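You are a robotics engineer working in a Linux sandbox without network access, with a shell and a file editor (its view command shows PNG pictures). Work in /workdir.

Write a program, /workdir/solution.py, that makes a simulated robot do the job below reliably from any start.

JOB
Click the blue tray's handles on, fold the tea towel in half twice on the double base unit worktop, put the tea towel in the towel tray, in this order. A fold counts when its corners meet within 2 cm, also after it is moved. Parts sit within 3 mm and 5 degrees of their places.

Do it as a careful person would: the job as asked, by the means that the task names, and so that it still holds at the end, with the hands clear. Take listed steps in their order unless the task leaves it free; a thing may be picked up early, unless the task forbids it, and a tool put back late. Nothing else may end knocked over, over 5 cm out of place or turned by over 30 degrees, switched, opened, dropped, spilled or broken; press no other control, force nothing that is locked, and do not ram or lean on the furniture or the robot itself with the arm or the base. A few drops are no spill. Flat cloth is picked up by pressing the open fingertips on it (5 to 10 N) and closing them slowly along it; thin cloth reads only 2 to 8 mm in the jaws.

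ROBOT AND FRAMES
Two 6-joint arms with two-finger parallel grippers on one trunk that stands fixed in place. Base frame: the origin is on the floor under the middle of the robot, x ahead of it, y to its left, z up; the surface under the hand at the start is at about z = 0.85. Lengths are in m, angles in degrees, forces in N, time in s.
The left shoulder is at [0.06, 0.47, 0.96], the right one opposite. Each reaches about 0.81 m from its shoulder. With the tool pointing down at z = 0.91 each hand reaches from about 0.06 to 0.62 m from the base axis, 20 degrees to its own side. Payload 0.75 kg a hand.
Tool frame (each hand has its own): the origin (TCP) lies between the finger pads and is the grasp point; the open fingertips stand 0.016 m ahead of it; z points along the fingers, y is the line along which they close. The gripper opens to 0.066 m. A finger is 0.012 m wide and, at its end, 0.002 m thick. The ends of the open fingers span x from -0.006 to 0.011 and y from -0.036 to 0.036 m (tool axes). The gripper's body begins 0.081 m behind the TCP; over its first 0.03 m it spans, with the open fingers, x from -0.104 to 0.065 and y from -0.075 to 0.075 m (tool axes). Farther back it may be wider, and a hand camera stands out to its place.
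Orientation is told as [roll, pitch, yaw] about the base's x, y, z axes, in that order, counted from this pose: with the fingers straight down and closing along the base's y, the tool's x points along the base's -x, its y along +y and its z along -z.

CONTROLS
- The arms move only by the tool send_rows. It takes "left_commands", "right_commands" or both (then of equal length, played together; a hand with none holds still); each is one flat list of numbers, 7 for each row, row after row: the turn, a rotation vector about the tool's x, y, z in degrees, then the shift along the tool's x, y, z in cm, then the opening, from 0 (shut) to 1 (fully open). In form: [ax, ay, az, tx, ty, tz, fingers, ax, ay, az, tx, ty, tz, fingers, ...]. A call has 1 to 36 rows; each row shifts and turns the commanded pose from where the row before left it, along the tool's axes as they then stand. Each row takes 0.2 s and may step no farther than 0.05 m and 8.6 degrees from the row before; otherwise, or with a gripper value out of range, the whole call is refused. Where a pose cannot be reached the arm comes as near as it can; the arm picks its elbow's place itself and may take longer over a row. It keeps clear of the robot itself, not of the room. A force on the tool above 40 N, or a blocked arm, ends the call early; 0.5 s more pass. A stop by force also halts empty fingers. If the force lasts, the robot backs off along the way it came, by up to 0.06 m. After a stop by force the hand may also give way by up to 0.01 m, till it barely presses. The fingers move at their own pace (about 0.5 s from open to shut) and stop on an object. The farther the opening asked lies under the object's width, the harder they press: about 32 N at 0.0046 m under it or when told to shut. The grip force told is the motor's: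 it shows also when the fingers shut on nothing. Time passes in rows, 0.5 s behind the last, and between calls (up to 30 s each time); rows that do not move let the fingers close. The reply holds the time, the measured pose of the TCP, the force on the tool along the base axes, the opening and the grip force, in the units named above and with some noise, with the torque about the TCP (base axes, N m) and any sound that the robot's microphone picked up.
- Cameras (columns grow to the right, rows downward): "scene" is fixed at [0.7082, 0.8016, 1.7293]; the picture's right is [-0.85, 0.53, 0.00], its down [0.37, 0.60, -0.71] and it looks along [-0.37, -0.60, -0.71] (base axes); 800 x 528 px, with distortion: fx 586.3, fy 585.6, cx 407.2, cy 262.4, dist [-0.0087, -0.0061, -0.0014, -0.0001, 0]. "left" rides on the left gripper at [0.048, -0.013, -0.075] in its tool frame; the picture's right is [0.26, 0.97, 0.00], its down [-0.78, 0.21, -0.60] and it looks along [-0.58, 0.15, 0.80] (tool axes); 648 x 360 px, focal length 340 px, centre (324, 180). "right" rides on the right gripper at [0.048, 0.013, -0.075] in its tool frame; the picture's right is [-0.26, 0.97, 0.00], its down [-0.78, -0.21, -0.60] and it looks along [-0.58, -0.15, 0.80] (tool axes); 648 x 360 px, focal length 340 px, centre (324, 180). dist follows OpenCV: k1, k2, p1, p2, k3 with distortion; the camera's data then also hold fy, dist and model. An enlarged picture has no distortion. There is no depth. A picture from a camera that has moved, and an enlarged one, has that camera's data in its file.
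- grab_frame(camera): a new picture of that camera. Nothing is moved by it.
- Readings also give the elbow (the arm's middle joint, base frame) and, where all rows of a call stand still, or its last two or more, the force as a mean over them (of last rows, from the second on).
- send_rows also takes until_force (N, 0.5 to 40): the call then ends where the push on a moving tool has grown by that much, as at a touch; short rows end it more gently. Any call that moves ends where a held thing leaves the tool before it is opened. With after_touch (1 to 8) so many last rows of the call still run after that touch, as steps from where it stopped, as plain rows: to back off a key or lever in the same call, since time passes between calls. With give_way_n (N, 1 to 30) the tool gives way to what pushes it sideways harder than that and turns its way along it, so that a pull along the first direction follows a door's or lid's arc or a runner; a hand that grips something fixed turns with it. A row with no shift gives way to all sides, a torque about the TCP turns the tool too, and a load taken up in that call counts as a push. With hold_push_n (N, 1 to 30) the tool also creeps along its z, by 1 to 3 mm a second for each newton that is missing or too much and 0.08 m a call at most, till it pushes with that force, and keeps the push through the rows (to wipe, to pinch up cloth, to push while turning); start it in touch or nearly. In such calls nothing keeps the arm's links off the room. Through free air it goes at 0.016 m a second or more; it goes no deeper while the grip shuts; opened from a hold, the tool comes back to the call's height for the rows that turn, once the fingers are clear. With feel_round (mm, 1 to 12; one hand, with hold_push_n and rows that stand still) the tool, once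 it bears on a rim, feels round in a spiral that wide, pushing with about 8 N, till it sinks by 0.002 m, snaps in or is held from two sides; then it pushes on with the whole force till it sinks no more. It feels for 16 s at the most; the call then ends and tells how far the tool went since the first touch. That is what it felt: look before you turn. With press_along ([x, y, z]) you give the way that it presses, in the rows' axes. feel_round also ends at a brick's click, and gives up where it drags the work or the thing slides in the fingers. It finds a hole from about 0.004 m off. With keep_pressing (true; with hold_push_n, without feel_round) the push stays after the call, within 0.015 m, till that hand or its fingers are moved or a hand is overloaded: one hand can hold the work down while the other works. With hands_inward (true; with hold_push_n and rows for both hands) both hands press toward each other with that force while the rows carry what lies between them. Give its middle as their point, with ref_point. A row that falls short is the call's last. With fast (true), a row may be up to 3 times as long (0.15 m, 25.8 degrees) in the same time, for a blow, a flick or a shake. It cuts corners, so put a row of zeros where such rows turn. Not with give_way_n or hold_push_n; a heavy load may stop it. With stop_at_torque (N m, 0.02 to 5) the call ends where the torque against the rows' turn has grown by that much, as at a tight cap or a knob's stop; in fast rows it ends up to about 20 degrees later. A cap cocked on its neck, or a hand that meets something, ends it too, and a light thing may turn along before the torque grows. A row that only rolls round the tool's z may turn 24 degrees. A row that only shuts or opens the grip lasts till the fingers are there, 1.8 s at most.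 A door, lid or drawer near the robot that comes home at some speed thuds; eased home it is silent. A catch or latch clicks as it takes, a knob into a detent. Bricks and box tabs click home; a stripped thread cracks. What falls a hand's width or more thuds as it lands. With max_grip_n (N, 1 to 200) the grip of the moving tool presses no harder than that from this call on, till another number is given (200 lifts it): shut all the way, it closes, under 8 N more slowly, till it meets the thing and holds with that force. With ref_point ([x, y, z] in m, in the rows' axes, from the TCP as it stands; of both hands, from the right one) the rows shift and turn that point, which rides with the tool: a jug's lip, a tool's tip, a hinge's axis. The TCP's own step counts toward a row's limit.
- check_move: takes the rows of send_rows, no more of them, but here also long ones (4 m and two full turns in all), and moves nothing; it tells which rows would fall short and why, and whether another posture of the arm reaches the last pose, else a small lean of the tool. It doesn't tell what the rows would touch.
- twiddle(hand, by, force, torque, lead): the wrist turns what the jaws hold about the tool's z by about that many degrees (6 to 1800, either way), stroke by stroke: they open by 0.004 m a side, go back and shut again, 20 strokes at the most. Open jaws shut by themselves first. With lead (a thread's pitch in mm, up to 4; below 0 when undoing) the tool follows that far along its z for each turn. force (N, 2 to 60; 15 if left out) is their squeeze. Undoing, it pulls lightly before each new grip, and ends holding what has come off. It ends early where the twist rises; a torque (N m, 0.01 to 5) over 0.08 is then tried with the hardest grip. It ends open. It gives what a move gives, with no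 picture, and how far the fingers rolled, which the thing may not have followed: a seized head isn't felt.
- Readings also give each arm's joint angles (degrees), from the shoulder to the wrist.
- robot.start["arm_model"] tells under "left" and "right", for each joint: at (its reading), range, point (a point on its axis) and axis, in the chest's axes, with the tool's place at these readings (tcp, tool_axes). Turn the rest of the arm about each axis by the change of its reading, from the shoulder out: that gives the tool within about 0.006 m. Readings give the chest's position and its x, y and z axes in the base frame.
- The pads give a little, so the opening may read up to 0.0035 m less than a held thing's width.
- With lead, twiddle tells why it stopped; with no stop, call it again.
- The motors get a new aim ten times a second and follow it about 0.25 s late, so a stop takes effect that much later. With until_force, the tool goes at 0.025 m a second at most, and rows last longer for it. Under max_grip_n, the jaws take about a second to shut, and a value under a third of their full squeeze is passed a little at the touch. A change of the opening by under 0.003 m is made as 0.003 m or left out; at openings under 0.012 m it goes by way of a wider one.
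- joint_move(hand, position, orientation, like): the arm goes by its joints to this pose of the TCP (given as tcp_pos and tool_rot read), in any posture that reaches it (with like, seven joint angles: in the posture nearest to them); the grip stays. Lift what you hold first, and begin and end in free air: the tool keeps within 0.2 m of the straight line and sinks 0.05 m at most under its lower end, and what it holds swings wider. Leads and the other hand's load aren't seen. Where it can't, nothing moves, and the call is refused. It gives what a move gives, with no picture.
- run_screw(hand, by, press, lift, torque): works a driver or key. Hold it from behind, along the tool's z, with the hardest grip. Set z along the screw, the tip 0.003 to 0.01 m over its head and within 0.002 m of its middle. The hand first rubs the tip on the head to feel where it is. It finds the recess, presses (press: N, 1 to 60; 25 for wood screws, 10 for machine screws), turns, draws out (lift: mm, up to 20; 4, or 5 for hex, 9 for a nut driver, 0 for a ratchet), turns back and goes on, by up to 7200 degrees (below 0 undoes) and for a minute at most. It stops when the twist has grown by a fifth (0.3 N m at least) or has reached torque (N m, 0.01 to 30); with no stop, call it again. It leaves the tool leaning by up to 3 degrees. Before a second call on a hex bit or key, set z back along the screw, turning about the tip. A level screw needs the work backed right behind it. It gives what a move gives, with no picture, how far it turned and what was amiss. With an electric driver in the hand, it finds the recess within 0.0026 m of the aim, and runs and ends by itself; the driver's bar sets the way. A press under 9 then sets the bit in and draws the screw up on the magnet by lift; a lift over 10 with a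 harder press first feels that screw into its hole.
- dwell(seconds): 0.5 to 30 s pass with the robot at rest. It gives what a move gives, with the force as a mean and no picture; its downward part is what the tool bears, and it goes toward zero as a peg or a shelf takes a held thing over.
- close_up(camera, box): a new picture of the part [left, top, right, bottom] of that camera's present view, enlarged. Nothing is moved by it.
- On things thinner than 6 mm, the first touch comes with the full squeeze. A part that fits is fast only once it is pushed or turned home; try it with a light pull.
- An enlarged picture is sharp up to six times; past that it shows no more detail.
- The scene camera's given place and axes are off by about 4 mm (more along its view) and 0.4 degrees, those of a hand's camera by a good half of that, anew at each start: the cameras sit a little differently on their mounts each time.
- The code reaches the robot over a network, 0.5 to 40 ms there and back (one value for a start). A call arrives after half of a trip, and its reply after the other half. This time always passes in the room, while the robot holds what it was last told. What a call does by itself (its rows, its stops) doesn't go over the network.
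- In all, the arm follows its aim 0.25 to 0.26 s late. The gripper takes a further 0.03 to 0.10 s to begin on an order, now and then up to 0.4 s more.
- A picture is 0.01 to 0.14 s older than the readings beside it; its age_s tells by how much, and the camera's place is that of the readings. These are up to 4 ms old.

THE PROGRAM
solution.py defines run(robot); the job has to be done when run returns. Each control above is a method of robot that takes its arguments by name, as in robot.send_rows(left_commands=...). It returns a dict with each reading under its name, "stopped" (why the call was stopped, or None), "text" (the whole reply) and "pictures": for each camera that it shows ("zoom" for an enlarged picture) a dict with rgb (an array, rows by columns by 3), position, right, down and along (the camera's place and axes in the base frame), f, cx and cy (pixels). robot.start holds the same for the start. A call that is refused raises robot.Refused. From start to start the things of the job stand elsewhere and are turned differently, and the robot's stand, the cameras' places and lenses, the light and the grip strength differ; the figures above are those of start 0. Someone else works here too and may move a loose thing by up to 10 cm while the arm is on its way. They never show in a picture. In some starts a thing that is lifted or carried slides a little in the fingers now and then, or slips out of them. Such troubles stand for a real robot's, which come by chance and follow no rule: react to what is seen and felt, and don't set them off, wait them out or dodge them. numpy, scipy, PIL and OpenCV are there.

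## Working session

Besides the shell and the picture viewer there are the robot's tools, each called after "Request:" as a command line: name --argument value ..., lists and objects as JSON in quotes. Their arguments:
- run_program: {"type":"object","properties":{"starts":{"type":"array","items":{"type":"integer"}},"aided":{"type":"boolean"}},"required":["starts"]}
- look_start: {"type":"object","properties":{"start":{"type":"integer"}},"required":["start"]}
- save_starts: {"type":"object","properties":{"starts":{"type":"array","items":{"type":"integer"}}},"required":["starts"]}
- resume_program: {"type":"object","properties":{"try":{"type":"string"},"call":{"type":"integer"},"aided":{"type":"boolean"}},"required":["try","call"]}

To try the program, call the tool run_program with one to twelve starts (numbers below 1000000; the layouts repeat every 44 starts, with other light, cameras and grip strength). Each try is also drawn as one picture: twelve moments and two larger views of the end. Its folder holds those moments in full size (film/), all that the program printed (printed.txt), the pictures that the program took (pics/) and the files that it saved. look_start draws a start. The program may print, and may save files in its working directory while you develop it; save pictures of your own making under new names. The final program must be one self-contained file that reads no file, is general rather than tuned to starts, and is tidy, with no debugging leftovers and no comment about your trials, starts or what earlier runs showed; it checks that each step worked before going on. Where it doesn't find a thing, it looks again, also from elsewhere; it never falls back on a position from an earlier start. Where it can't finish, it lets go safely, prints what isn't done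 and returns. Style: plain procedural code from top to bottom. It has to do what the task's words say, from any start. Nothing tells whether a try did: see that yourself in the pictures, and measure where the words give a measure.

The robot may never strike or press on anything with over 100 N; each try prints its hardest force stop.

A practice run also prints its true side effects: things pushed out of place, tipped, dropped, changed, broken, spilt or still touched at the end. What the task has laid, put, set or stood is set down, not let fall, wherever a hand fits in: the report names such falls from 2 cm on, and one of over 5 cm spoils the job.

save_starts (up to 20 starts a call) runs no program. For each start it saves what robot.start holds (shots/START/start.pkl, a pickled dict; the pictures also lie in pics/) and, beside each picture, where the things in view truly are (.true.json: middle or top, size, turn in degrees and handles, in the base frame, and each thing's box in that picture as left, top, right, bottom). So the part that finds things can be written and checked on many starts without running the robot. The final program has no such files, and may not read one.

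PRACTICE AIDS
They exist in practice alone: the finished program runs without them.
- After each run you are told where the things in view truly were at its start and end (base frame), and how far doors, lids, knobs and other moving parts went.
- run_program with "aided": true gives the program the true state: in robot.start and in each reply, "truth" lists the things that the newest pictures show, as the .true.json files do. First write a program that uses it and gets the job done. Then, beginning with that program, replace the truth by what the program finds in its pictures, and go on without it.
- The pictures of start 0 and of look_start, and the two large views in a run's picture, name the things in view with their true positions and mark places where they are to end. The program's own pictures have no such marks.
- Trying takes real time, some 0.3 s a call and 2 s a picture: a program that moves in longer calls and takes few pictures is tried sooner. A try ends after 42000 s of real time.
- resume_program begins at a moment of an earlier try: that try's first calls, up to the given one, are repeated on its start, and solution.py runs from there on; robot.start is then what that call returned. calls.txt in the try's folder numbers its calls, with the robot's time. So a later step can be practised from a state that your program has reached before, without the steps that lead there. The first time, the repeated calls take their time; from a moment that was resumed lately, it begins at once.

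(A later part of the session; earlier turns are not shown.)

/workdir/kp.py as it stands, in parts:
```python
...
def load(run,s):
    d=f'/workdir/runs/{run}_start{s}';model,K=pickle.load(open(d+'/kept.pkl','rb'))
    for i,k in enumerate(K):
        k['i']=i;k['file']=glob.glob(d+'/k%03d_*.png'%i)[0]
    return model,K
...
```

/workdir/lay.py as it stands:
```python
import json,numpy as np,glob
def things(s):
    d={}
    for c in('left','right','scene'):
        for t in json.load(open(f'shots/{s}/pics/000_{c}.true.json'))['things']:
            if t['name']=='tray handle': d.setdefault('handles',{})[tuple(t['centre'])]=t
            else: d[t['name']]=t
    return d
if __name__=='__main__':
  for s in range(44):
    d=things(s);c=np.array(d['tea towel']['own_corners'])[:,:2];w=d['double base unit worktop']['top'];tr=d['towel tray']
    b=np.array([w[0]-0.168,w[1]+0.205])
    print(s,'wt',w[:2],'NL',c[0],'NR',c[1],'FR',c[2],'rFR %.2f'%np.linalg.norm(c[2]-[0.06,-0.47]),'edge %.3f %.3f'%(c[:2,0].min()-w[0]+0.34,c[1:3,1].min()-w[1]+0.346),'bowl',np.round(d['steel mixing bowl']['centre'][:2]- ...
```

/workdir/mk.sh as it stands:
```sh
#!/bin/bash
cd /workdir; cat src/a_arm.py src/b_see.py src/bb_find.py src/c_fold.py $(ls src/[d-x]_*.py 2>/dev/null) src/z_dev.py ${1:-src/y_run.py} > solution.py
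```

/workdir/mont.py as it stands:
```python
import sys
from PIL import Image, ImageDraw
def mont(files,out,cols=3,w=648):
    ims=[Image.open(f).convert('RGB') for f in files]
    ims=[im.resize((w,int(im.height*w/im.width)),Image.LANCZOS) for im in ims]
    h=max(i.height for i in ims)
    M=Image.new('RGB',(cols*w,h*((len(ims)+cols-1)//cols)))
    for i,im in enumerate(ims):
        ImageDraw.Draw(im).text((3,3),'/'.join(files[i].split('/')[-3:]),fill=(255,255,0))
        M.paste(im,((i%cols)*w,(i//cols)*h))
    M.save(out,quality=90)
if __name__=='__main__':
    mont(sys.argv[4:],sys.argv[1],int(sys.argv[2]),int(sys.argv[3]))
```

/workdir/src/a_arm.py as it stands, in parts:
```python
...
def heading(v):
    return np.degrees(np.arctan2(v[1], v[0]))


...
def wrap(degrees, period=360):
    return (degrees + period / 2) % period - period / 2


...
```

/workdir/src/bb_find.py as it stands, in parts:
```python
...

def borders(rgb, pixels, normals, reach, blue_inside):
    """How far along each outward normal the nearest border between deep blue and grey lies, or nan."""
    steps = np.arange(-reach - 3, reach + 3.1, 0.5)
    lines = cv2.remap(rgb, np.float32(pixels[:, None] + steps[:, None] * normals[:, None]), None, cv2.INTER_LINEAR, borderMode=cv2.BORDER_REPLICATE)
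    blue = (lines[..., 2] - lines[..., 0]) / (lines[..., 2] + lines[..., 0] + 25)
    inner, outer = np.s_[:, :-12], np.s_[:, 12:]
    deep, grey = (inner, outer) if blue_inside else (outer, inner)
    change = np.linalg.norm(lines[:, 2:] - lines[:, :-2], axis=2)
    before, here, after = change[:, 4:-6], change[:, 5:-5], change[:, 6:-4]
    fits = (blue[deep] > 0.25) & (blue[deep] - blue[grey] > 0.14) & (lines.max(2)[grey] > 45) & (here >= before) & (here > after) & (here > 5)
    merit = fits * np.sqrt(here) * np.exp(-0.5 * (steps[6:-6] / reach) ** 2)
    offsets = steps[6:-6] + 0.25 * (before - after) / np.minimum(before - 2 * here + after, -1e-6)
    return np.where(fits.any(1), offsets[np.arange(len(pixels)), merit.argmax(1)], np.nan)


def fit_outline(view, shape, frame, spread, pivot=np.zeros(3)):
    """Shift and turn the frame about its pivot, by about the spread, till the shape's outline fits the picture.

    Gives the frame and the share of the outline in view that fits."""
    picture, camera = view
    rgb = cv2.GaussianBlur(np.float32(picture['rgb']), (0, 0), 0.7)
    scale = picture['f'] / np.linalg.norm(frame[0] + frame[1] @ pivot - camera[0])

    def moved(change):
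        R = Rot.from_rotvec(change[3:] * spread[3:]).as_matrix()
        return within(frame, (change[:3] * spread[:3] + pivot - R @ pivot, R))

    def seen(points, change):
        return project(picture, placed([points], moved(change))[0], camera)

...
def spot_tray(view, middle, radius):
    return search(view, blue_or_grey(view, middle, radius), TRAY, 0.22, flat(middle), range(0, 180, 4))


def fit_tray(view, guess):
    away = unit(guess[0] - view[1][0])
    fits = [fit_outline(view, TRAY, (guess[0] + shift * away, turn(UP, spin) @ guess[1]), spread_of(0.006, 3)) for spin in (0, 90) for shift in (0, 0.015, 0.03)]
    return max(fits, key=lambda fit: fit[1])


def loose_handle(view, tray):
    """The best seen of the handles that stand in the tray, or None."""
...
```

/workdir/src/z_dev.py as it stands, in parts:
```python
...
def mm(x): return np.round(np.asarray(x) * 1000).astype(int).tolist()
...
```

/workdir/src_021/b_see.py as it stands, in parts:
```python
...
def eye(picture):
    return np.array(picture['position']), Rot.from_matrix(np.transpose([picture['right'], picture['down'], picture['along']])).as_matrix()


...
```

```bash
cd /workdir && grep -n -i -E "handle|hold_push|feel_round|pull" runs/006_start0/solution.py | cut -c1-220 | head -20; grep -v -E "^(left_|right_|chest|time|left j|right j)" runs/006_start0/printed.txt | cut -c1-250 | head -40
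```

```text
28:    if r['stopped'] or kw.get('hold_push_n') or np.linalg.norm(pm-p)>0.025 or Rot.from_matrix(Rm.T@R).magnitude()>0.07:
77:    h=np.array(truth(st,'tray handle')[1]['centre'])
left cmd [0.3  0.3  1.15] got [0.3013, 0.2996, 1.1485] [-0.6, 0.2, 0.5] F [3.9, -3.3, 2.8] w 0.0661 0.1 None 2.2 {}
right cmd [ 0.355 -0.274  1.1  ] got [0.3576, -0.2773, 1.1007] [-0.1, 14.7, 0.1] F [-5.3, -2.8, -2.8] w 0.0661 0.0 None 3.3 {}
right cmd [ 0.395 -0.402  0.94 ] got [0.3961, -0.3992, 0.9422] [0.2, -0.2, -0.1] F [2.6, 0.6, 1.5] w 0.0661 0.0 None 5.1 {}
right cmd [ 0.365 -0.402  0.94 ] got [0.3651, -0.4004, 0.9422] [0.0, 29.4, 0.2] F [-4.6, -0.8, -0.9] w 0.0661 0.1 None 6.7 {}
right cmd [ 0.335 -0.402  0.93 ] got [0.3367, -0.4028, 0.931] [0.0, -24.7, -0.2] F [4.7, 0.3, 0.0] w 0.0661 0.2 None 9.0 {}
right cmd [ 0.395 -0.454  0.93 ] got [0.3942, -0.4508, 0.9301] [-0.1, -25.4, 89.6] F [-3.7, 1.2, 1.0] w 0.0661 0.0 None 12.2 {}
right cmd [ 0.395 -0.354  0.94 ] got [0.3954, -0.3569, 0.9411] [0.1, -10.0, -89.8] F [-4.2, -2.6, -0.4] w 0.0661 0.1 None 18.1 {}
right cmd [ 0.375 -0.309  0.96 ] got [0.3752, -0.3119, 0.9556] [-0.8, 0.5, -0.8] F [-1.0, -1.6, -1.9] w 0.0661 0.0 None 21.3 {}
right cmd [ 0.377 -0.309  0.94 ] got [0.3788, -0.3087, 0.9444] [0.0, -0.5, 6.6] F [0.4, 0.7, 2.0] w 0.0661 0.0 None 22.3 {}
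right cmd [ 0.377 -0.309  0.88 ] got [0.3798, -0.3083, 0.8859] [0.0, -0.5, 7.0] F [-0.1, 0.6, 1.6] w 0.0661 0.1 None 23.3 {}
right cmd [ 0.377 -0.309  0.88 ] got [0.3797, -0.3087, 0.8845] [0.1, -0.6, 7.1] F [-0.6, -0.9, 2.6] w 0.0187 31.9 None 24.5 {}
right cmd [ 0.377 -0.309  0.93 ] got [0.3752, -0.3109, 0.922] [-0.4, 1.1, 7.0] F [0.8, -0.1, -3.4] w 0.0187 32.5 None 25.4 {}
right cmd [ 0.377 -0.309  1.1  ] got [0.3766, -0.3107, 1.0929] [-0.4, 1.0, 6.9] F [-0.4, -0.7, -2.2] w 0.0187 32.2 None 27.1 {}
right cmd [ 0.42 -0.1   1.2 ] got [0.4214, -0.1016, 1.1975] [179.2, -71.1, -109.7] F [-2.5, -2.1, -0.5] w 0.0187 31.9 None 31.2 {}
left cmd [0.38 0.   1.22] got [0.3805, 0.0068, 1.2193] [-0.8, -59.3, -59.2] F [-4.3, 5.3, -4.0] w 0.0661 0.1 None 34.3 {}
```

```bash
cd /workdir && for s in 0 102 135 239 341 63 205 290 14 123 172; do echo "== $s: $(grep -c TURNED runs/022_start$s/log.txt) $(grep TURNED runs/022_start$s/log.txt | tail -1 | cut -d' ' -f3-) || $(grep TAB2 runs/022_start$s/log.txt | sed 's/.*plain/plain/' | cut -c1-110)"; done; for s in 0 102 135 239 341 63 205 290 14 123 172 51; do echo "$s $(grep SLID runs/022_start$s/log.txt | cut -d' ' -f3- | tr '\n' '|')"; done; grep STOP runs/022_start{102,135,239,14}/log.txt | cut -c1-420
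```

```text
== 0: 3 0.83 0.93 off [[0, 2, 0], [2, 2, 0]] true over [18, 20] z [-5, -19] pairs [-4, -22, 0] [2, 6, 14] || plain [-27, -15, 0] far end lag [2, 6, 0] free length 337 true (tool) [[-3, 2, -16], [12, 2, -3]] far vs truth
== 102: 2 0.8 0.95 off [[1, 2, 0], [0, 1, 0]] true over [18, 19] z [-5, -19] pairs [9, -12, 2] [1, 6, 14] || plain [-25, -14, 0] far end lag [6, 10, 0] free length 350 true (tool) [[-5, 1, -13], [6, 4, -11]] far vs trut
== 135: 2 0.82 0.92 off [[-1, 3, 0], [2, 3, 0]] true over [17, 21] z [-8, -22] pairs [11, -8, 1] [4, 6, 14] || plain [-29, -12, 0] far end lag [0, -9, 0] free length 342 true (tool) [[-11, 0, -18], [10, 2, -2]] far vs tru
== 239: 2 0.9 0.95 off [[1, 1, 0], [2, 1, 0]] true over [18, 21] z [-6, -19] pairs [7, -16, 0] [3, 4, 13] || plain [-28, -13, 0] far end lag [0, 0, 0] free length 343 true (tool) [[-4, -1, -18], [11, 1, -2]] far vs trut
== 341: 2 0.96 0.95 off [[0, 6, 0], [0, 6, 0]] true over [19, 20] z [-5, -18] pairs [6, -20, 1] [1, 4, 13] || plain [-26, -13, 0] far end lag [2, -2, 0] free length 347 true (tool) [[-4, 0, -17], [9, 2, -7]] far vs truth
== 63: 2 0.8 0.92 off [[-2, 4, 0], [0, 4, 0]] true over [18, 20] z [-8, -20] pairs [7, -11, 3] [2, 11, 12] || plain [-30, -14, 0] far end lag [3, 0, 0] free length 344 true (tool) [[-11, 0, -16], [10, 3, -11]] far vs tru
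== 205: 2 0.94 0.98 off [[-1, 0, 0], [1, 0, 0]] true over [14, 19] z [-2, -14] pairs [6, -18, 0] [5, 3, 12] || plain [-27, -14, 0] far end lag [6, 3, 0] free length 349 true (tool) [[-5, -1, -9], [-4, 0, -16]] far vs trut
== 290: 1 0.81 0.94 off [[2, -9, 0], [-2, -10, 0]] true over [15, 20] z [-1, -11] pairs [6, -14, 0] [5, 9, 10] || plain [-26, -16, 0] far end lag [7, 14, 0] free length 348 true (tool) [[-7, 0, -13], [0, 2, -21]] far vs trut
== 14: 2 0.81 0.93 off [[3, -1, 0], [2, -1, 0]] true over [17, 24] z [1, -10] pairs [7, -13, 2] [7, 10, 11] || plain [-21, -15, 0] far end lag [5, 5, 0] free length 351 true (tool) [[-1, 3, -12], [4, 3, -22]] far vs truth
== 123: 1 0.82 0.91 off [[3, -12, 0], [-3, -12, 0]] true over [12, 16] z [0, -10] pairs [4, -14, 2] [4, 13, 10] || plain [-17, -19, 0] far end lag [5, 3, 0] free length 349 true (tool) [[0, 2, -11], [11, 4, -23]] far vs truth
== 172: 1 0.8 0.92 off [[3, -10, 0], [-2, -10, 0]] true over [13, 19] z [-1, -10] pairs [7, -11, 2] [6, 12, 9] || plain [-23, -16, 0] far end lag [4, 6, 0] free length 349 true (tool) [[-1, 1, -12], [8, 2, -23]] far vs truth
0 0.99 [17, 18] true [16, 16] z [-4, -8]|
102 0.9 [16, 15] true [16, 17] z [-3, -10]|
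135 1.0 [21, 14] true [20, 14] z [-8, -2]|0.99 [21, 14] true [19, 14] z [-7, -6]|
239 0.98 [19, 14] true [20, 15] z [-4, -2]|0.98 [19, 15] true [19, 16] z [-4, -4]|
341 1.0 [18, 17] true [18, 16] z [-4, -7]|
63 0.99 [20, 15] true [18, 15] z [-4, -6]|
205 1.0 [22, 22] true [17, 13] z [-5, -10]|
290 0.92 [20, 16] true [17, 17] z [-3, -2]|
14 0.92 [17, 17] true [15, 19] z [-2, -2]|
123 1.0 [17, 19] true [17, 19] z [-3, -4]|
172 0.99 [17, 16] true [16, 16] z [-4, -4]|
51 0.97 [27, 51] true [16, 6] z [-24, -55]|0.49 [31, 60] true [7, 1] z [-16, -138]|0.0 [19, 19] true [106, -47] z [-780, -849]|
runs/022_start102/log.txt:185.4    STOP left hand out of reach, approached as far as the arm can: row 7 (row 7: the arm can't take that pose from this posture; short by 0.006 m and 4.0 degrees)
runs/022_start102/log.txt:186.5    STOP left hand out of reach, approached as far as the arm can: row 1 (row 1: the arm can't take that pose from this posture; short by 0.005 m and 2.0 degrees)
runs/022_start135/log.txt:190.3    STOP left hand out of reach, approached as far as the arm can: row 2 (row 2: the arm would meet the robot's body; short by 0.005 m and 0.0 degrees)
runs/022_start239/log.txt:209.4    STOP left hand out of reach, approached as far as the arm can: row 7 (row 7: the arm can't take that pose from this posture; short by 0.008 m and 2.0 degrees)
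runs/022_start14/log.txt:186.4    STOP left hand out of reach, approached as far as the arm can: row 7 (row 7: the arm can't take that pose from this posture; short by 0.007 m and 4.0 degrees)
runs/022_start14/log.txt:187.5    STOP left hand out of reach, approached as far as the arm can: row 1 (row 1: the arm can't take that pose from this posture; short by 0.004 m and 2.0 degrees)
```

```bash
cd /workdir && python3 mont.py v/a.jpg 4 480 $(for s in 0 63 290; do ls runs/022_start$s/k*_take2_r.png runs/022_start$s/k*_land2_r.png | sort; ls runs/022_start$s/k*_down_r.png | tail -1; ls runs/022_start$s/k*_packet_z.png; done)
```

```text
(no output)
```

View /workdir/v/a.jpg

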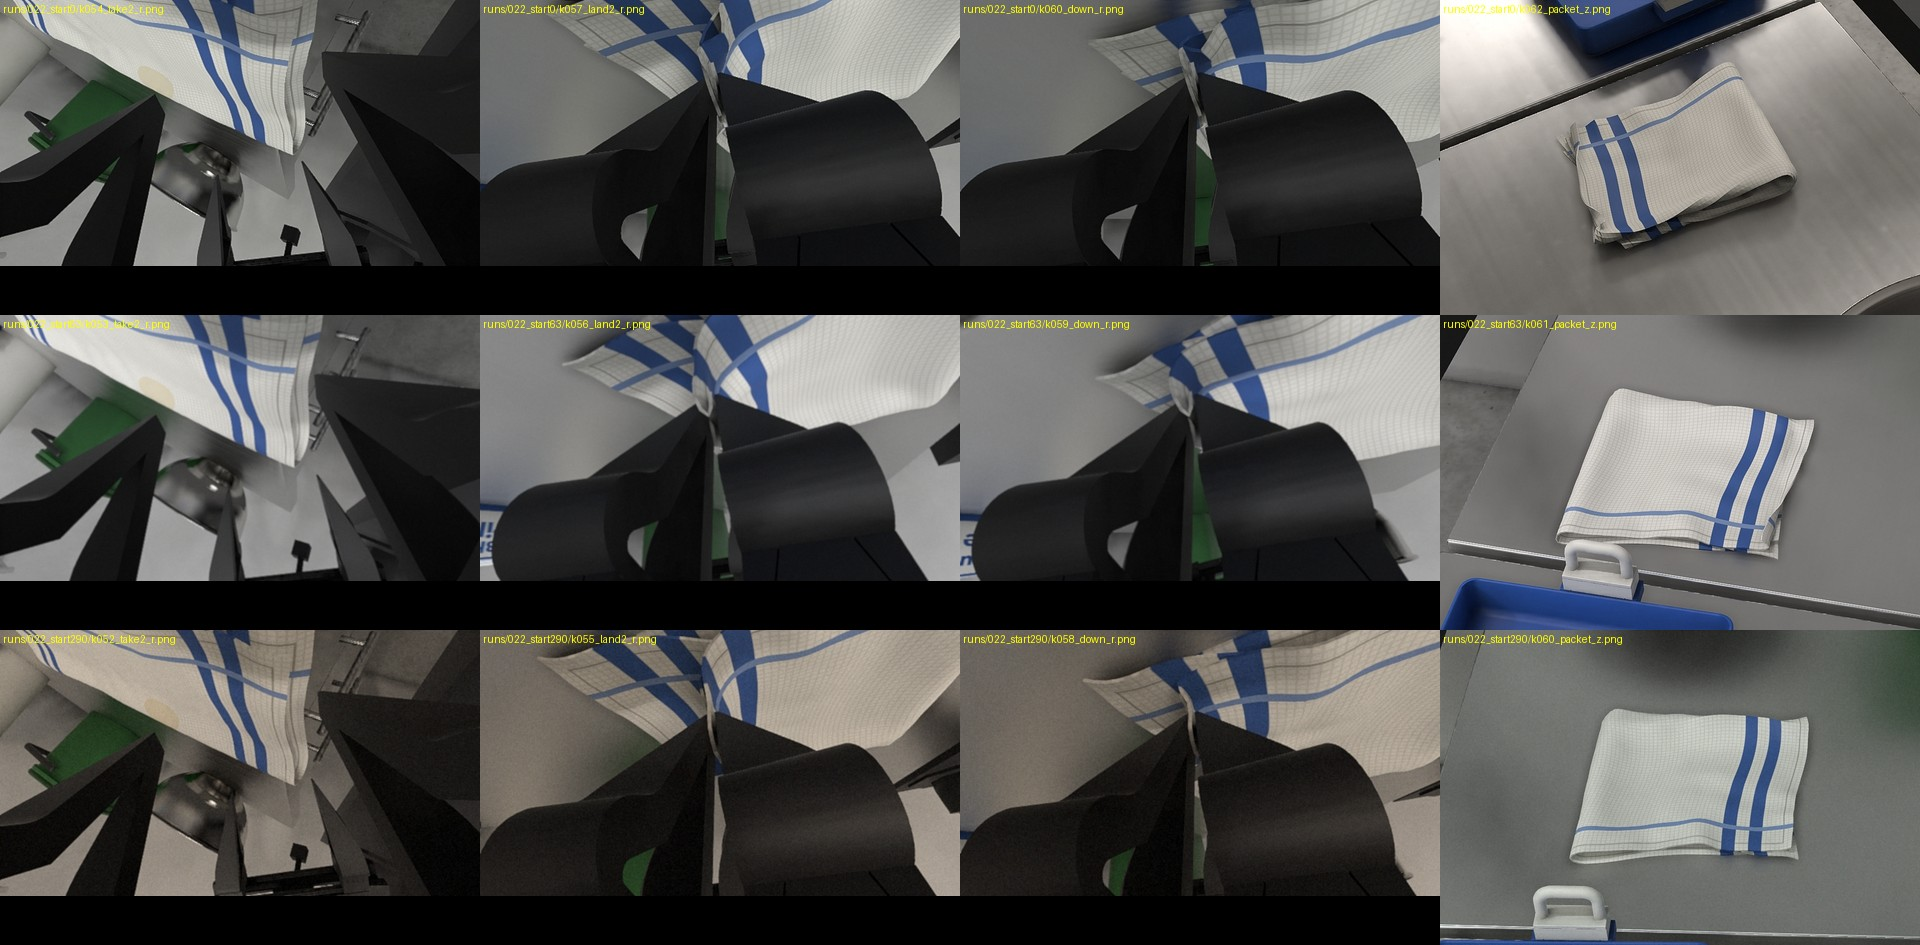

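```bash
cd /workdir && for r in 019 020 021; do echo == $r; grep -n -E "goals|FIRST_CREASE =|CREASE_SLANT =" $(ls -d runs/${r}_* | head -1)/solution.py | grep -v -E "def |DEV|fold2|flop2" | head -7 | cut -c1-190; grep -h RES1 runs/${r}_*/log.txt | cut -d' ' -f3- | cut -c1-150 | head -16; done
```

```text
== 019
563:CREASE_SLANT = -1.9
567:    return {hand: reaching(hand, flat(starts[hand] + s * (goals[hand] - starts[hand])) + z * UP, side_on(hand, tilts[hand], roll, yaw * s)) for hand in starts}
572:    length = np.mean([np.linalg.norm(flat(goals[hand]) - flat(starts[hand])) for hand in starts])
574:    return move(robot, *[arc(starts, goals, tilts, yaw, s, z * length, roll) for s, z, roll in path], step=0.022)
582:        return {hand: (*reaching(hand, flat(goal) + (x + gap / 2) * ahead + (floor + z) * UP, side_on(hand, tilts[hand], 0, yaw)), gap / JAW) for hand, goal in goals.items()}
588:    jaws(robot, goals, 0.014, 4)
592:    move(robot, shifted(goals, 0.04 * UP))
left miss [18, -13, 0] landing [-7, -12] at open [15, 6, -36] hand [1, -1, 5] low moved [-5, -2] [-10, 0]
right miss [-51, -21, -1] landing [41, -12] at open [85, -12, -21] hand [0, 2, 8] low moved [8, 0] [38, 9]
left miss [1, 6, 0] landing [-3, 5] at open [4, 0, -15] hand [0, -2, 5] low moved [1, 0] [7, 1]
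right miss [-22, 8, 3] landing [4, 2] at open [22, -5, -16] hand [-3, 1, 3] low moved [0, 0] [9, 1]
left miss [21, -8, 0] landing [16, -7] at open [17, 4, -29] hand [0, 0, 10] low moved [1, 0] [8, 0]
right miss [-33, -3, 1] landing [-14, -3] at open [9, -6, -19] hand [1, 0, 11] low moved [1, 1] [-1, 0]
left miss [-4, -1, 3] landing [-27, 1] at open [-5, 0, 2] hand [0, -1, 4] low moved [-4, -1] [-10, -1]
right miss [-37, -2, 1] landing [28, 4] at open [51, -11, -28] hand [0, 2, 7] low moved [6, 0] [47, 6]
left miss [6, 4, 1] landing [8, 4] at open [20, 1, -25] hand [0, -1, 10] low moved [0, 0] [5, -1]
right miss [-22, 6, 3] landing [22, 4] at open [46, -14, -26] hand [-2, 1, 9] low moved [0, 0] [28, 0]
left miss [16, 7, 4] landing [10, 0] at open [28, 4, -23] hand [0, -1, 6] low moved [-10, -3] [5, 0]
right miss [-1, 14, 9] landing [29, 4] at open [20, -12, -21] hand [0, 2, 5] low moved [22, -1] [1, -1]
left miss [3, 5, 0] landing [1, 0] at open [28, 1, -29] hand [-2, 1, 8] low moved [0, 0] [-1, -1]
right miss [-20, 9, 1] landing [-5, 1] at open [12, -6, -22] hand [1, 2, 10] low moved [0, 0] [6, -2]
left miss [-3, 8, 1] landing [-3, 1] at open [25, 6, -30] hand [-2, 1, 11] low moved [6, 0] [0, 0]
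right miss [-18, 12, 2] landing [-3, 5] at open [23, -13, -29] hand [-1, 1, 11] low moved [-3, 0] [0, 0]
== 020
563:CREASE_SLANT = -1.9
567:    return {hand: reaching(hand, flat(starts[hand] + s * (goals[hand] - starts[hand])) + z * UP, side_on(hand, tilts[hand], roll, yaw * s)) for hand in starts}
572:    length = np.mean([np.linalg.norm(flat(goals[hand]) - flat(starts[hand])) for hand in starts])
574:    return move(robot, *[arc(starts, goals, tilts, yaw, s, z * length, roll) for s, z, roll in path], step=0.022)
582:        return {hand: (*reaching(hand, flat(goal) + (x + gap / 2) * ahead + (floor + z) * UP, side_on(hand, tilts[hand], 0, yaw)), gap / JAW) for hand, goal in goals.items()}
588:    jaws(robot, goals, 0.014, 4)
592:    move(robot, shifted(goals, 0.04 * UP))
left miss [17, 5, 4] landing [42, -4] at open [40, 0, -16] hand [1, -2, 8] low moved [-1, 2] [41, -1]
right miss [-14, 7, 1] landing [39, -2] at open [58, -19, -30] hand [-3, 1, 7] low moved [-1, 2] [35, 0]
left miss [17, 5, 0] landing [-3, 5] at open [-1, 4, -19] hand [1, -2, 5] low moved [-3, 2] [-6, 1]
right miss [-12, 4, 1] landing [37, -2] at open [58, -8, -27] hand [0, 1, 8] low moved [0, 2] [35, 4]
left miss [16, 5, 0] landing [4, 0] at open [9, 2, -20] hand [1, 0, 9] low moved [2, -1] [-1, 0]
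right miss [-13, 6, 1] landing [4, -2] at open [24, -14, -30] hand [-1, 0, 9] low moved [-1, 0] [2, 0]
left miss [-11, 15, 10] landing [26, 4] at open [50, -4, -3] hand [-1, -1, 8] low moved [3, 0] [39, -10]
right miss [-12, 18, 3] landing [-8, 7] at open [14, -4, -17] hand [0, 0, 3] low moved [-1, 0] [-5, -8]
left miss [20, 1, 1] landing [35, -1] at open [39, 2, -26] hand [1, 0, 16] low moved [1, 0] [23, -2]
right miss [-10, 6, 1] landing [24, 0] at open [46, -15, -28] hand [-1, 0, 7] low moved [0, 1] [23, -3]
left miss [-1, 6, 8] landing [38, -6] at open [54, -9, -17] hand [-1, -1, 8] low moved [0, 1] [40, -10]
right miss [-14, 15, 6] landing [-13, 3] at open [11, -13, -24] hand [0, 2, 5] low moved [-1, 0] [-6, -5]
left miss [25, -7, 1] landing [21, -8] at open [46, -2, -37] hand [3, -2, 18] low moved [-1, 0] [0, -1]
right miss [-13, 7, 1] landing [-6, 1] at open [10, -4, -19] hand [1, 0, 10] low moved [2, 1] [-1, -2]
left miss [10, 3, 2] landing [24, -7] at open [50, -4, -25] hand [1, -1, 11] low moved [-1, 0] [24, -6]
right miss [-12, 11, 2] landing [-2, -3] at open [17, -17, -28] hand [-1, 2, 10] low moved [2, 0] [-6, -5]
== 021
568:CREASE_SLANT = -1.1
572:    return {hand: reaching(hand, flat(starts[hand] + s * (goals[hand] - starts[hand])) + z * UP, side_on(hand, tilts[hand], roll, yaw * s)) for hand in starts}
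577:    length = np.mean([np.linalg.norm(flat(goals[hand]) - flat(starts[hand])) for hand in starts])
579:    return move(robot, *[arc(starts, goals, tilts, yaw, s, z * length, roll) for s, z, roll in path], step=0.022)
587:        return {hand: (*reaching(hand, flat(goal) + (x + gap / 2) * ahead + (floor + z) * UP, side_on(hand, tilts[hand], 0, yaw)), gap / JAW) for hand, goal in goals.items()}
593:    jaws(robot, goals, 0.014, 4)
596:    move(robot, shifted(goals, 0.03 * UP))
left miss [-7, 7, 0] landing [-4, -1] at open [17, 2, -26] hand [1, -1, 7] low moved [0, 0] [6, -1]
right miss [-19, 14, 1] landing [-3, 1] at open [20, -14, -28] hand [-2, 0, 7] low moved [0, 0] [5, -1]
left miss [-15, 11, 1] landing [-17, 2] at open [3, 0, -10] hand [0, 0, 5] low moved [-1, 0] [0, 1]
right miss [-18, 18, 3] landing [-4, 2] at open [22, -12, -23] hand [-1, 2, 5] low moved [2, 0] [5, 0]
left miss [-10, 8, 0] landing [-11, -3] at open [15, 3, -27] hand [0, 1, 11] low moved [2, 0] [2, 0]
right miss [-28, 17, 4] landing [-19, 5] at open [4, -2, -8] hand [0, 0, 9] low moved [-2, 0] [0, 0]
left miss [-10, 9, 1] landing [8, 0] at open [27, 1, -22] hand [-2, -2, 8] low moved [0, 0] [20, -1]
right miss [-21, 17, 1] landing [-11, 3] at open [13, -10, -25] hand [-1, 2, 7] low moved [0, 0] [0, -1]
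left miss [-2, 10, 0] landing [-6, 2] at open [19, 2, -28] hand [1, -2, 10] low moved [0, 0] [0, 0]
right miss [-9, 17, 2] landing [2, 3] at open [27, -12, -27] hand [0, 1, 10] low moved [0, 0] [1, -1]
left miss [-5, 9, 0] landing [0, 1] at open [17, 3, -28] hand [0, -1, 9] low moved [0, 0] [8, -1]
right miss [-18, 16, 5] landing [-10, 2] at open [19, -13, -25] hand [-1, 2, 4] low moved [0, 0] [-1, -1]
left miss [-4, 9, 0] landing [-6, -1] at open [25, 4, -30] hand [0, -1, 8] low moved [-1, 0] [0, -1]
right miss [-16, 14, 1] landing [-4, 1] at open [20, -12, -29] hand [0, 0, 11] low moved [1, 1] [3, -2]
left miss [-12, 11, 1] landing [-14, 1] at open [9, 1, -18] hand [0, 0, 11] low moved [-1, 0] [0, -1]
right miss [-17, 17, 1] landing [-4, 5] at open [19, -11, -27] hand [0, 0, 9] low moved [1, 0] [4, 0]
```

```bash
cd /workdir && ls runs/016_start121/pics | tail -14 | tr '\n' ' '; python3 mont.py v/a.jpg 4 440 $(for s in 121 0 363; do ls runs/016_start$s/pics/*zoom*.png | tail -4; done)
```

```text
069_zoom.json 069_zoom.png 071_right.json 071_right.png 079_right.json 079_right.png 082_zoom.json 082_zoom.png 084_zoom.json 084_zoom.png 087_zoom.json 087_zoom.png 090_zoom.json 090_zoom.png 
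```

View /workdir/v/a.jpg

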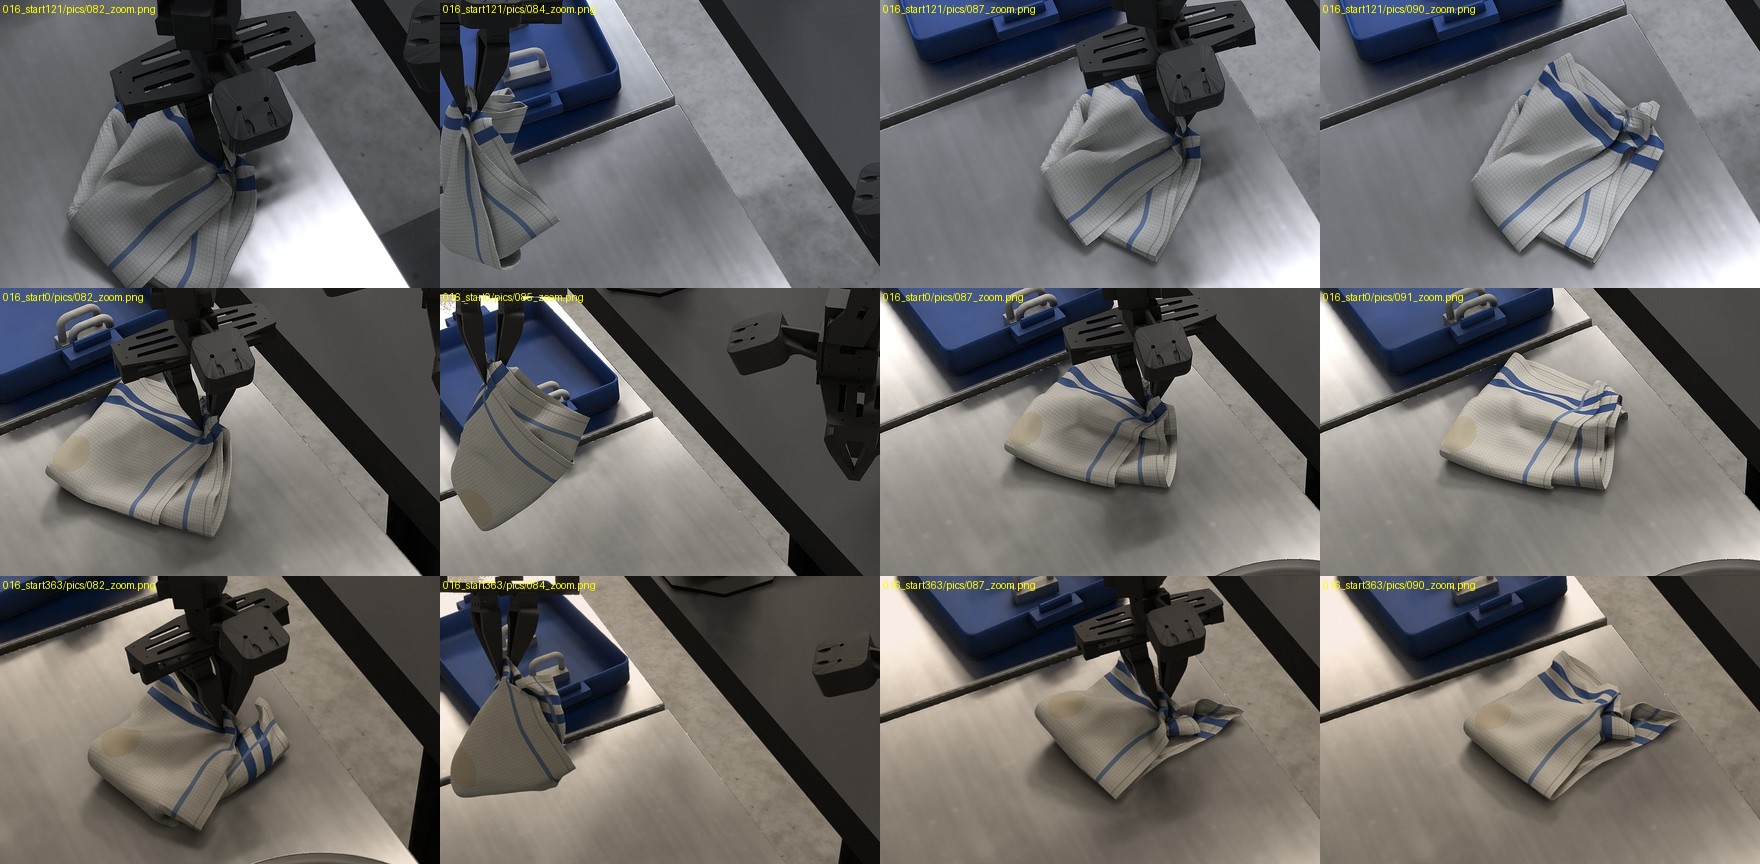

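```bash
cd /workdir && python3 - <<'E'
import pickle,numpy as np
for s in (102,14,239,135,63,0):
    m,K=pickle.load(open(f'runs/022_start{s}/kept.pkl','rb'))
    if s==102: print([ (r) for r in m['left']['range']])
    for k in K:
        if k['tag'] in('far2','hover2') or (k['tag']=='down' and k['cam']=='zoom' and k['state']['time']>170): print(s,k['tag'],k['state']['time'],k['state']['left_joint angles'],k['state']['left_tcp_pos'],k['state']['left_tool_rot'])
E
grep -B1 -A1 STOP runs/022_start{102,135,239}/log.txt | cut -c1-90; cat dry.py
```

```text
[[-175.0, 175.0], [-104.0, 70.0], [0.0, 0.0], [2.0, 178.0], [-175.0, 175.0], [-105.0, 126.0], [-175.0, 175.0]]
102 far2 182.6 [76.0, 1.8, 0.0, 144.5, -125.5, 26.4, 94.0] [0.2212, 0.1208, 0.8884] [46.1, -29.8, -113.6]
102 hover2 185.4 [58.2, -4.9, 0.0, 132.8, -42.5, 6.3, -1.9] [0.2928, 0.123, 0.9447] [39.2, -29.6, -111.2]
102 down 196.9 [26.2, 50.5, 0.0, 52.5, 39.2, 69.7, -79.8] [0.5428, 0.1002, 0.8803] [-4.3, -38.0, -92.9]
14 far2 183.7 [76.6, 2.4, 0.0, 144.4, -124.9, 27.1, 93.6] [0.2204, 0.12, 0.8859] [46.3, -29.4, -113.6]
14 hover2 186.4 [57.8, -5.1, 0.0, 132.4, -37.2, 6.7, -7.9] [0.2945, 0.1234, 0.9477] [39.4, -29.3, -111.6]
14 down 197.9 [26.3, 52.8, 0.0, 48.1, 38.6, 71.9, -79.6] [0.5479, 0.0971, 0.8799] [-3.8, -37.8, -94.5]
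239 far2 206.8 [80.6, 8.2, 0.0, 134.8, -110.7, 26.4, 81.2] [0.2101, 0.0743, 0.8845] [45.2, -28.2, -113.4]
239 hover2 209.4 [63.6, 2.1, 0.0, 123.5, -43.8, 10.3, 2.3] [0.2865, 0.0694, 0.9476] [38.7, -29.8, -112.2]
239 down 216.7 [30.9, 54.2, 0.0, 46.7, 41.5, 65.4, -82.6] [0.5375, 0.0436, 0.8819] [3.8, -41.6, -101.6]
135 far2 198.5 [81.1, 6.7, 0.0, 137.2, -114.9, 23.5, 82.8] [0.1946, 0.0801, 0.8805] [43.7, -27.6, -117.1]
135 hover2 204.7 [32.3, 52.0, 0.0, 47.6, 37.7, 66.2, -83.5] [0.5282, 0.042, 0.8918] [6.7, -38.2, -106.7]
135 down 207.3 [30.4, 55.0, 0.0, 48.0, 42.8, 59.0, -94.4] [0.5566, 0.0435, 0.8703] [17.2, -40.3, -114.2]
63 far2 188.8 [79.2, 7.0, 0.0, 136.3, -114.2, 25.1, 83.7] [0.2126, 0.0806, 0.8859] [44.8, -28.8, -113.9]
63 hover2 195.0 [31.2, 51.1, 0.0, 46.8, 38.7, 70.8, -77.4] [0.5231, 0.0515, 0.9059] [-1.0, -39.2, -98.7]
63 down 197.6 [29.1, 54.3, 0.0, 46.8, 42.9, 64.1, -87.6] [0.5538, 0.0556, 0.8824] [8.6, -42.4, -105.6]
0 far2 200.3 [80.3, 6.2, 0.0, 138.2, -113.6, 25.4, 84.8] [0.2046, 0.0895, 0.8813] [43.7, -28.8, -113.1]
0 hover2 206.3 [31.3, 44.6, 0.0, 59.5, 38.7, 65.7, -78.4] [0.5047, 0.0668, 0.9016] [-2.5, -37.8, -95.5]
0 down 209.0 [29.9, 53.6, 0.0, 46.6, 37.9, 69.1, -78.5] [0.5368, 0.0632, 0.879] [-0.9, -38.0, -97.5]
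runs/022_start102/log.txt-182.6 TAB2 0.86 plain [-25, -14, 0] far end lag [6, 10, 0] free 
runs/022_start102/log.txt:185.4    STOP left hand out of reach, approached as far as the a
runs/022_start102/log.txt-185.4 LOOK land2 0.99 moved [0, 0, -1] vs truth [1, -1, -1] w 0.
runs/022_start102/log.txt:186.5    STOP left hand out of reach, approached as far as the a
runs/022_start102/log.txt-206.2 RES2 max 39 [[19,-8,-4],[-11,4,0],[-17,-1,10],[10,4,-6]] m
--
runs/022_start135/log.txt-188.3    far end 0.92 vs rigid [-2, 1, 0] vs truth [0, -3, 2]
runs/022_start135/log.txt:190.3    STOP left hand out of reach, approached as far as the a
runs/022_start135/log.txt-191.2    under l err [-4, 3, -7] F [-1, 3, 2] w 0.0661 r err [-8
--
runs/022_start239/log.txt-206.8 TAB2 0.98 plain [-28, -13, 0] far end lag [0, 0, 0] free l
runs/022_start239/log.txt:209.4    STOP left hand out of reach, approached as far as the a
runs/022_start239/log.txt-209.4 LOOK land2 1.0 moved [-5, 0, -1] vs truth [-3, -2, 2] w 0.
"""Kinematic dry run: no physics, checks reach, row limits and clearances."""
import pickle,sys,os,json,numpy as np,importlib,traceback
from scipy.spatial.transform import Rotation as Rot
from scipy.spatial import cKDTree
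import lay
class Refused(Exception): pass
def inverse(S,h,p,R,q):
    q,read,J=S.follow(h,np.array(q,float),(p,R));lim=np.array(S.state['arm_model'][h]['range'])
    if np.linalg.norm(read[0]-p)>1e-3 or (q<lim[:,0]-1e-6).any() or (q>lim[:,1]+1e-6).any(): return None
    return q
def grid(*r,s=0.012): return np.stack(np.meshgrid(*[np.linspace(a,b,max(2,int((b-a)/s)+1)) for a,b in r]),-1).reshape(-1,3)
BODY=np.vstack([grid((-.025,.025),(-.075,.075),(-.115,-.081)),grid((.02,.065),(-.03,.03),(-.11,-.065)),grid((-.112,-.03),(-.04,.04),(-.135,-.08)),grid((-.035,.035),(-.035,.035),(-.24,-.11))])
def cloud(p,R,g):
    f=[[x*(1 if z>-.02 else 2),s*(g*.033+(0.003 if z>-0.01 else 0.015)),z] for s in(1,-1) for x in(-.006,.011) for z in np.linspace(-.08,.0155,9)]
    return np.vstack([BODY,f])@R.T+p
class Dry:
    Refused=Refused
    def __init__(s,start,S):
        os.chdir('/workdir');s.S=S;s.start=pickle.load(open(f'/workdir/shots/{start%44}/start.pkl','rb'));s.T=lay.things(start%44)
        s.start['truth']=list(v for k,v in s.T.items() if k!='handles')+list(s.T.get('handles',{}).values())
        s.r={k:v for k,v in s.start.items() if k not in('pictures',)};s.r['stopped']=None;s.r['text']='';s.n=0;s.g={'left':1,'right':1};s.worst={};s.true={}
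        w=np.array(s.T['double base unit worktop']['top']);s.w=w
        s.bowl=w[:2]+[-0.168,0.205];s.caddy=w[:2]+[0.132,0.195];s.roll=w[:2]+[0.252,-0.035];s.kettle=w[:2]+[0.112,-0.535]
        t=s.T['towel tray'];s.tray=np.array(t['centre']),S.turn(S.UP,t['yaw'])
    def note(s,kind,d,lim):
        if d<lim:
            k=(kind,s.where)
            s.worst[k]=min(s.worst.get(k,9),d)
    def send_rows(s,**k):
        S=s.S;s.n+=1;s.r['text']=''
        s.where='#%d '%s.n+'/'.join('%s:%d'%(f.name,f.lineno) for f in traceback.extract_stack() if f.filename.endswith('solution.py') and f.name not in('send','play','move','run','jaws')) or 'run'
        cur={h:[np.array(s.r[h+'_tcp_pos']),Rot.from_euler('xyz',s.r[h+'_tool_rot'],degrees=True).as_matrix()@S.DOWN,np.array(s.r[h+'_joint angles'])] for h in S.HANDS}
        rows={h:np.reshape(k[h+'_commands'],(-1,7)) for h in S.HANDS if h+'_commands' in k};n=len(list(rows.values())[0]);assert n<=36
        for i in range(n):
            for h in rows:
                row=rows[h][i];p,R,q=cur[h]
                if np.linalg.norm(row[:3])>8.6 or np.linalg.norm(row[3:6])>5 or not 0<=row[6]<=1: print('ROW LIMIT',s.where,h,row)
                p=p+R@row[3:6]/100
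                if 'feel_edge' in s.where and p[2]<0.86 and p[0]>s.w[0]-0.35-0.011: s.lag=p[0]-(s.w[0]-0.35-0.011)
                else: s.lag=0
                R=R@Rot.from_rotvec(row[:3],degrees=True).as_matrix();s.g[h]=row[6]
                q2=inverse(S,h,p,R,q)
                if q2 is None or q2[3]>168: s.note('UNREACHABLE '+h,-1,0)
                else: s.note('singular '+h,abs(q2[5])/1000,0.011);q=q2
                cur[h]=[p,R,q]
            C={h:cloud(*cur[h][:2],s.g[h]) for h in S.HANDS}
            s.note('hands',cKDTree(C['left']).query(C['right'])[0].min(),0.02)
            for h in rows:
                c=C[h]
                for name,ctr,r,top in(('bowl',s.bowl,0.125,0.974),('caddy',s.caddy,0.12,1.045),('roll',s.roll,0.06,1.08),('kettle',s.kettle,0.072,1.07)):
                    rr=r if name!='bowl' else 0.125*np.sqrt(np.clip(0.25+0.75*(c[:,2]-0.85)/0.124,0.01,1))
                    s.note(name+' '+h,np.maximum(np.linalg.norm(c[:,:2]-ctr,axis=1)-rr,c[:,2]-top).min(),0.02)
                if 'handle' not in s.where and 'click' not in s.where:
                    if 'lay_in' in s.where: c=c[:len(BODY)]
                    l=(c-s.tray[0])@s.tray[1];s.note('tray '+h,np.minimum(np.max([np.abs(l[:,0])-.118,np.abs(l[:,1])-.105,c[:,2]-.89],0),np.max([np.abs(l[:,0])-.138,np.abs(l[:,1])-.03,c[:,2]-.937],0)).min(),0.02)
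                b=c[:len(BODY)];s.note('top '+h,np.maximum(b[:,2]-0.85,s.w[0]-0.35-b[:,0]).min(),0.015)
        if str(s.n) in os.environ.get('DRAW','').split(','):
            import cv2
            im=np.full((600,900,3),255,np.uint8);px=lambda p:(int(450-p[1]*1000),int(750-p[0]*1000))
            cv2.circle(im,px(s.bowl),125,(0,0,0));cv2.line(im,px([s.w[0]-.35,1]),px([s.w[0]-.35,-1]),(0,0,0))
            for a,b in((.118,.105),(.138,.03)): cv2.polylines(im,[np.array([px(s.tray[0]+s.tray[1]@[i*a,j*b,0]) for i,j in((1,1),(1,-1),(-1,-1),(-1,1))])],True,(255,0,0))
            for h in S.HANDS:
                for p in sorted(C[h],key=lambda p:-p[2]):
                    t=np.clip((p[2]-.85)/.2,0,1);cv2.circle(im,px(p),2,(int(200*t),int(200*t),255) if h=='left' else (int(200*t),160,int(200*t)),-1)
            cv2.putText(im,s.where,(5,20),0,.6,(0,0,0));cv2.imwrite('/workdir/v/dry%d.png'%s.n,im)
        for h in rows:
            p,R,q=cur[h];s.r[h+'_tcp_pos']=list(p);s.r[h+'_tool_rot']=list(Rot.from_matrix(R@S.DOWN).as_euler('xyz',degrees=True));s.r[h+'_joint angles']=list(q);s.r[h+'_grip_width']=max(0.019 if 'handle' in s.where or 'click' in s.where else 0.002,s.g[h]*0.066);s.true[h]=list(p)
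        s.r['time']+=0.5+0.2*n
        if s.lag:
            p,R,q=cur['right'];p=p-[s.lag,0,0];return dict(s.r,right_tcp_pos=list(p))
        return dict(s.r)
    def grab_frame(s,**k): return dict(s.r,pictures=s.start['pictures'])
    def close_up(s,**k): return dict(s.r,pictures={'zoom':s.start['pictures']['scene']})
def stub(S,rb):
    tt=rb.T['towel tray'];tray=np.r_[tt['centre'][:2],0.85],S.turn(S.UP,tt['yaw']);H=list(rb.T['handles'].values())
    S.find_towel=lambda r:(S.true_layer(np.array(rb.T['tea towel']['own_corners'])),1.);S.find_tray=lambda r:(tray,1.,None)
    def lh(v,t):
        if H: h=H.pop();return np.r_[h['centre'][:2],0.854],S.turn(S.UP,h['yaw'])
    S.loose_handle=lh;S.fit_outline=lambda v,sh,f,*a:(f,1.)
    S.keep=lambda *a:None;S.locate=lambda view,layer,*a:(layer,1.);S.match_stripes=lambda p,c,*a:(c,1.);S.finger_mount=lambda h,p:S.mount[h];S.FRICTION=S.FRICTION*0;S.STIFF=S.STIFF*1e3
if __name__=='__main__':
    for st in map(int,sys.argv[1:]):
        os.chdir('/workdir');import solution;importlib.reload(solution);rb=Dry(st,solution);stub(solution,rb)
        if hasattr(solution,'dry_stub'): solution.dry_stub(rb)
        os.makedirs(f'/tmp/d_start{st}',exist_ok=True);os.chdir(f'/tmp/d_start{st}');solution.run(rb);print('--',st,'calls',rb.n,'t %.0f'%rb.r['time'])
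        W={}
        import re
        for (kind,where),d in rb.worst.items():
            k=kind,re.sub(r':\d+','',where.split(' ',1)[1]);W[k]=min(W.get(k,(9,'')),(d,where.split()[0]))
        print('   ','; '.join('%s %.0f %s %s'%(k[0],d*1000,n,k[1]) for k,(d,n) in W.items() if d<float(os.environ.get('LIM',0.012))))
```

```bash
cd /workdir && cp -r src src_022 && python3 - <<'E'
import re
p='src/bb_find.py';s=open(p).read()
s=s.replace('''def borders(rgb,''','''def evened(picture):
    """The picture's colours, scaled so that the deep blue in it is of a set lightness."""
    rgb = cv2.GaussianBlur(np.float32(picture['rgb']), (0, 0), 0.7)
    deep = rgb[..., 2][rgb[..., 2] > 2 * rgb[..., 0] + 12]
    return rgb * 130 / np.median(deep) if len(deep) > 500 else rgb


def borders(rgb,''')
s=s.replace('''    rgb = cv2.GaussianBlur(np.float32(picture['rgb']), (0, 0), 0.7)
    scale =''','''    rgb = evened(picture)
    scale =''')
open(p,'w').write(s)
E
./mk.sh; cat > t_h2.py <<'E'
import pickle,numpy as np,cv2,solution as S,glob,sys
S.log=lambda *a:None;S.dev_outline=lambda *a:None
from multiprocessing import Pool
def one(d):
    m,K=pickle.load(open(d+'/kept.pkl','rb'));out=[]
    idx=[i for i,k in enumerate(K) if k['tag']=='tray']
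    for a,b in zip(idx[::2],idx[1::2]):
        V=[]
        for i in(a,b):
            p=dict(K[i]['pic'],rgb=cv2.imread(glob.glob(f'{d}/k{i:03d}_*.png')[0])[...,::-1].copy());V.append((p,S.eye(p)))
        g=S.spot_tray(V[0],np.array([0.42,-0.3,0.85]),0.38);tr,sh=S.fit_tray(V[1],g);h=S.loose_handle(V[1],tr)
        t=[t for t in K[b]['truth'] if t['name']=='towel tray'][0]
        out.append('%.2f %s %.1f %s'%(sh,S.mm((tr[0]-t['centre']-K[b]['offset'])[:2]),S.wrap(S.heading(tr[1][:,0])-t['yaw'],180),'H' if h else '-'))
    return d[9:]+' '+' | '.join(out)
for l in Pool(8).map(one,sorted(glob.glob('runs/%s_*'%sys.argv[1]))): print(l)
E
nproc; time python3 t_h2.py 022
```

```text
2
start0 1.00 [4, -1] -0.2 H | 0.83 [4, -1] -0.1 H | 0.84 [3, -1] -0.0 - | 0.83 [3, -1] -0.0 -
start102 0.78 [4, 2] 0.4 H | 0.62 [5, 2] 0.8 H | 0.62 [4, 3] 1.1 - | 0.61 [4, 3] 1.0 -
start123 0.83 [-2, 1] -0.2 H | 0.70 [-2, 1] -0.6 H | 0.68 [-3, 1] -0.4 - | 0.68 [-2, 1] -0.4 -
start135 0.82 [2, 1] 0.0 H | 0.68 [2, 2] 0.1 H | 0.70 [2, 2] 0.1 - | 0.69 [2, 2] 0.1 -
start14 0.69 [6, -1] -0.2 H | 0.60 [6, 0] 0.0 H | 0.63 [6, -1] 0.0 - | 0.64 [6, -1] -0.0 -
start172 0.76 [0, 0] -0.1 H | 0.67 [1, -1] 0.4 H | 0.68 [0, -1] 0.4 - | 0.67 [0, -1] 0.4 -
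start205 0.98 [-3, 0] 0.0 H | 0.77 [-3, 0] -0.2 H | 0.78 [-3, 0] -0.1 - | 0.79 [-3, 0] -0.1 -
start239 0.91 [5, 4] -0.1 H | 0.76 [5, 4] -0.0 H | 0.75 [6, 4] -0.1 - | 0.75 [6, 4] -0.1 -
start290 0.69 [4, -1] -0.2 H | 0.61 [3, -1] 0.7 H | 0.61 [4, -1] 0.4 - | 0.61 [4, -1] 0.4 -
start341 0.94 [2, 0] -0.2 H | 0.78 [3, -1] -0.1 H | 0.78 [3, 0] 0.3 - | 0.79 [3, 0] 0.3 -
start51 0.54 [4, -1] 0.3 H | 0.54 [5, -1] 0.0 H | 0.53 [5, 0] -0.0 - | 0.49 [5, 0] -0.0 -
start63 0.75 [5, 0] -0.1 H | 0.66 [4, 0] 0.1 H | 0.66 [5, 1] 0.3 - | 0.66 [5, 1] 0.3 -
real	0m27.349s
user	0m52.416s
sys	0m0.669s
```

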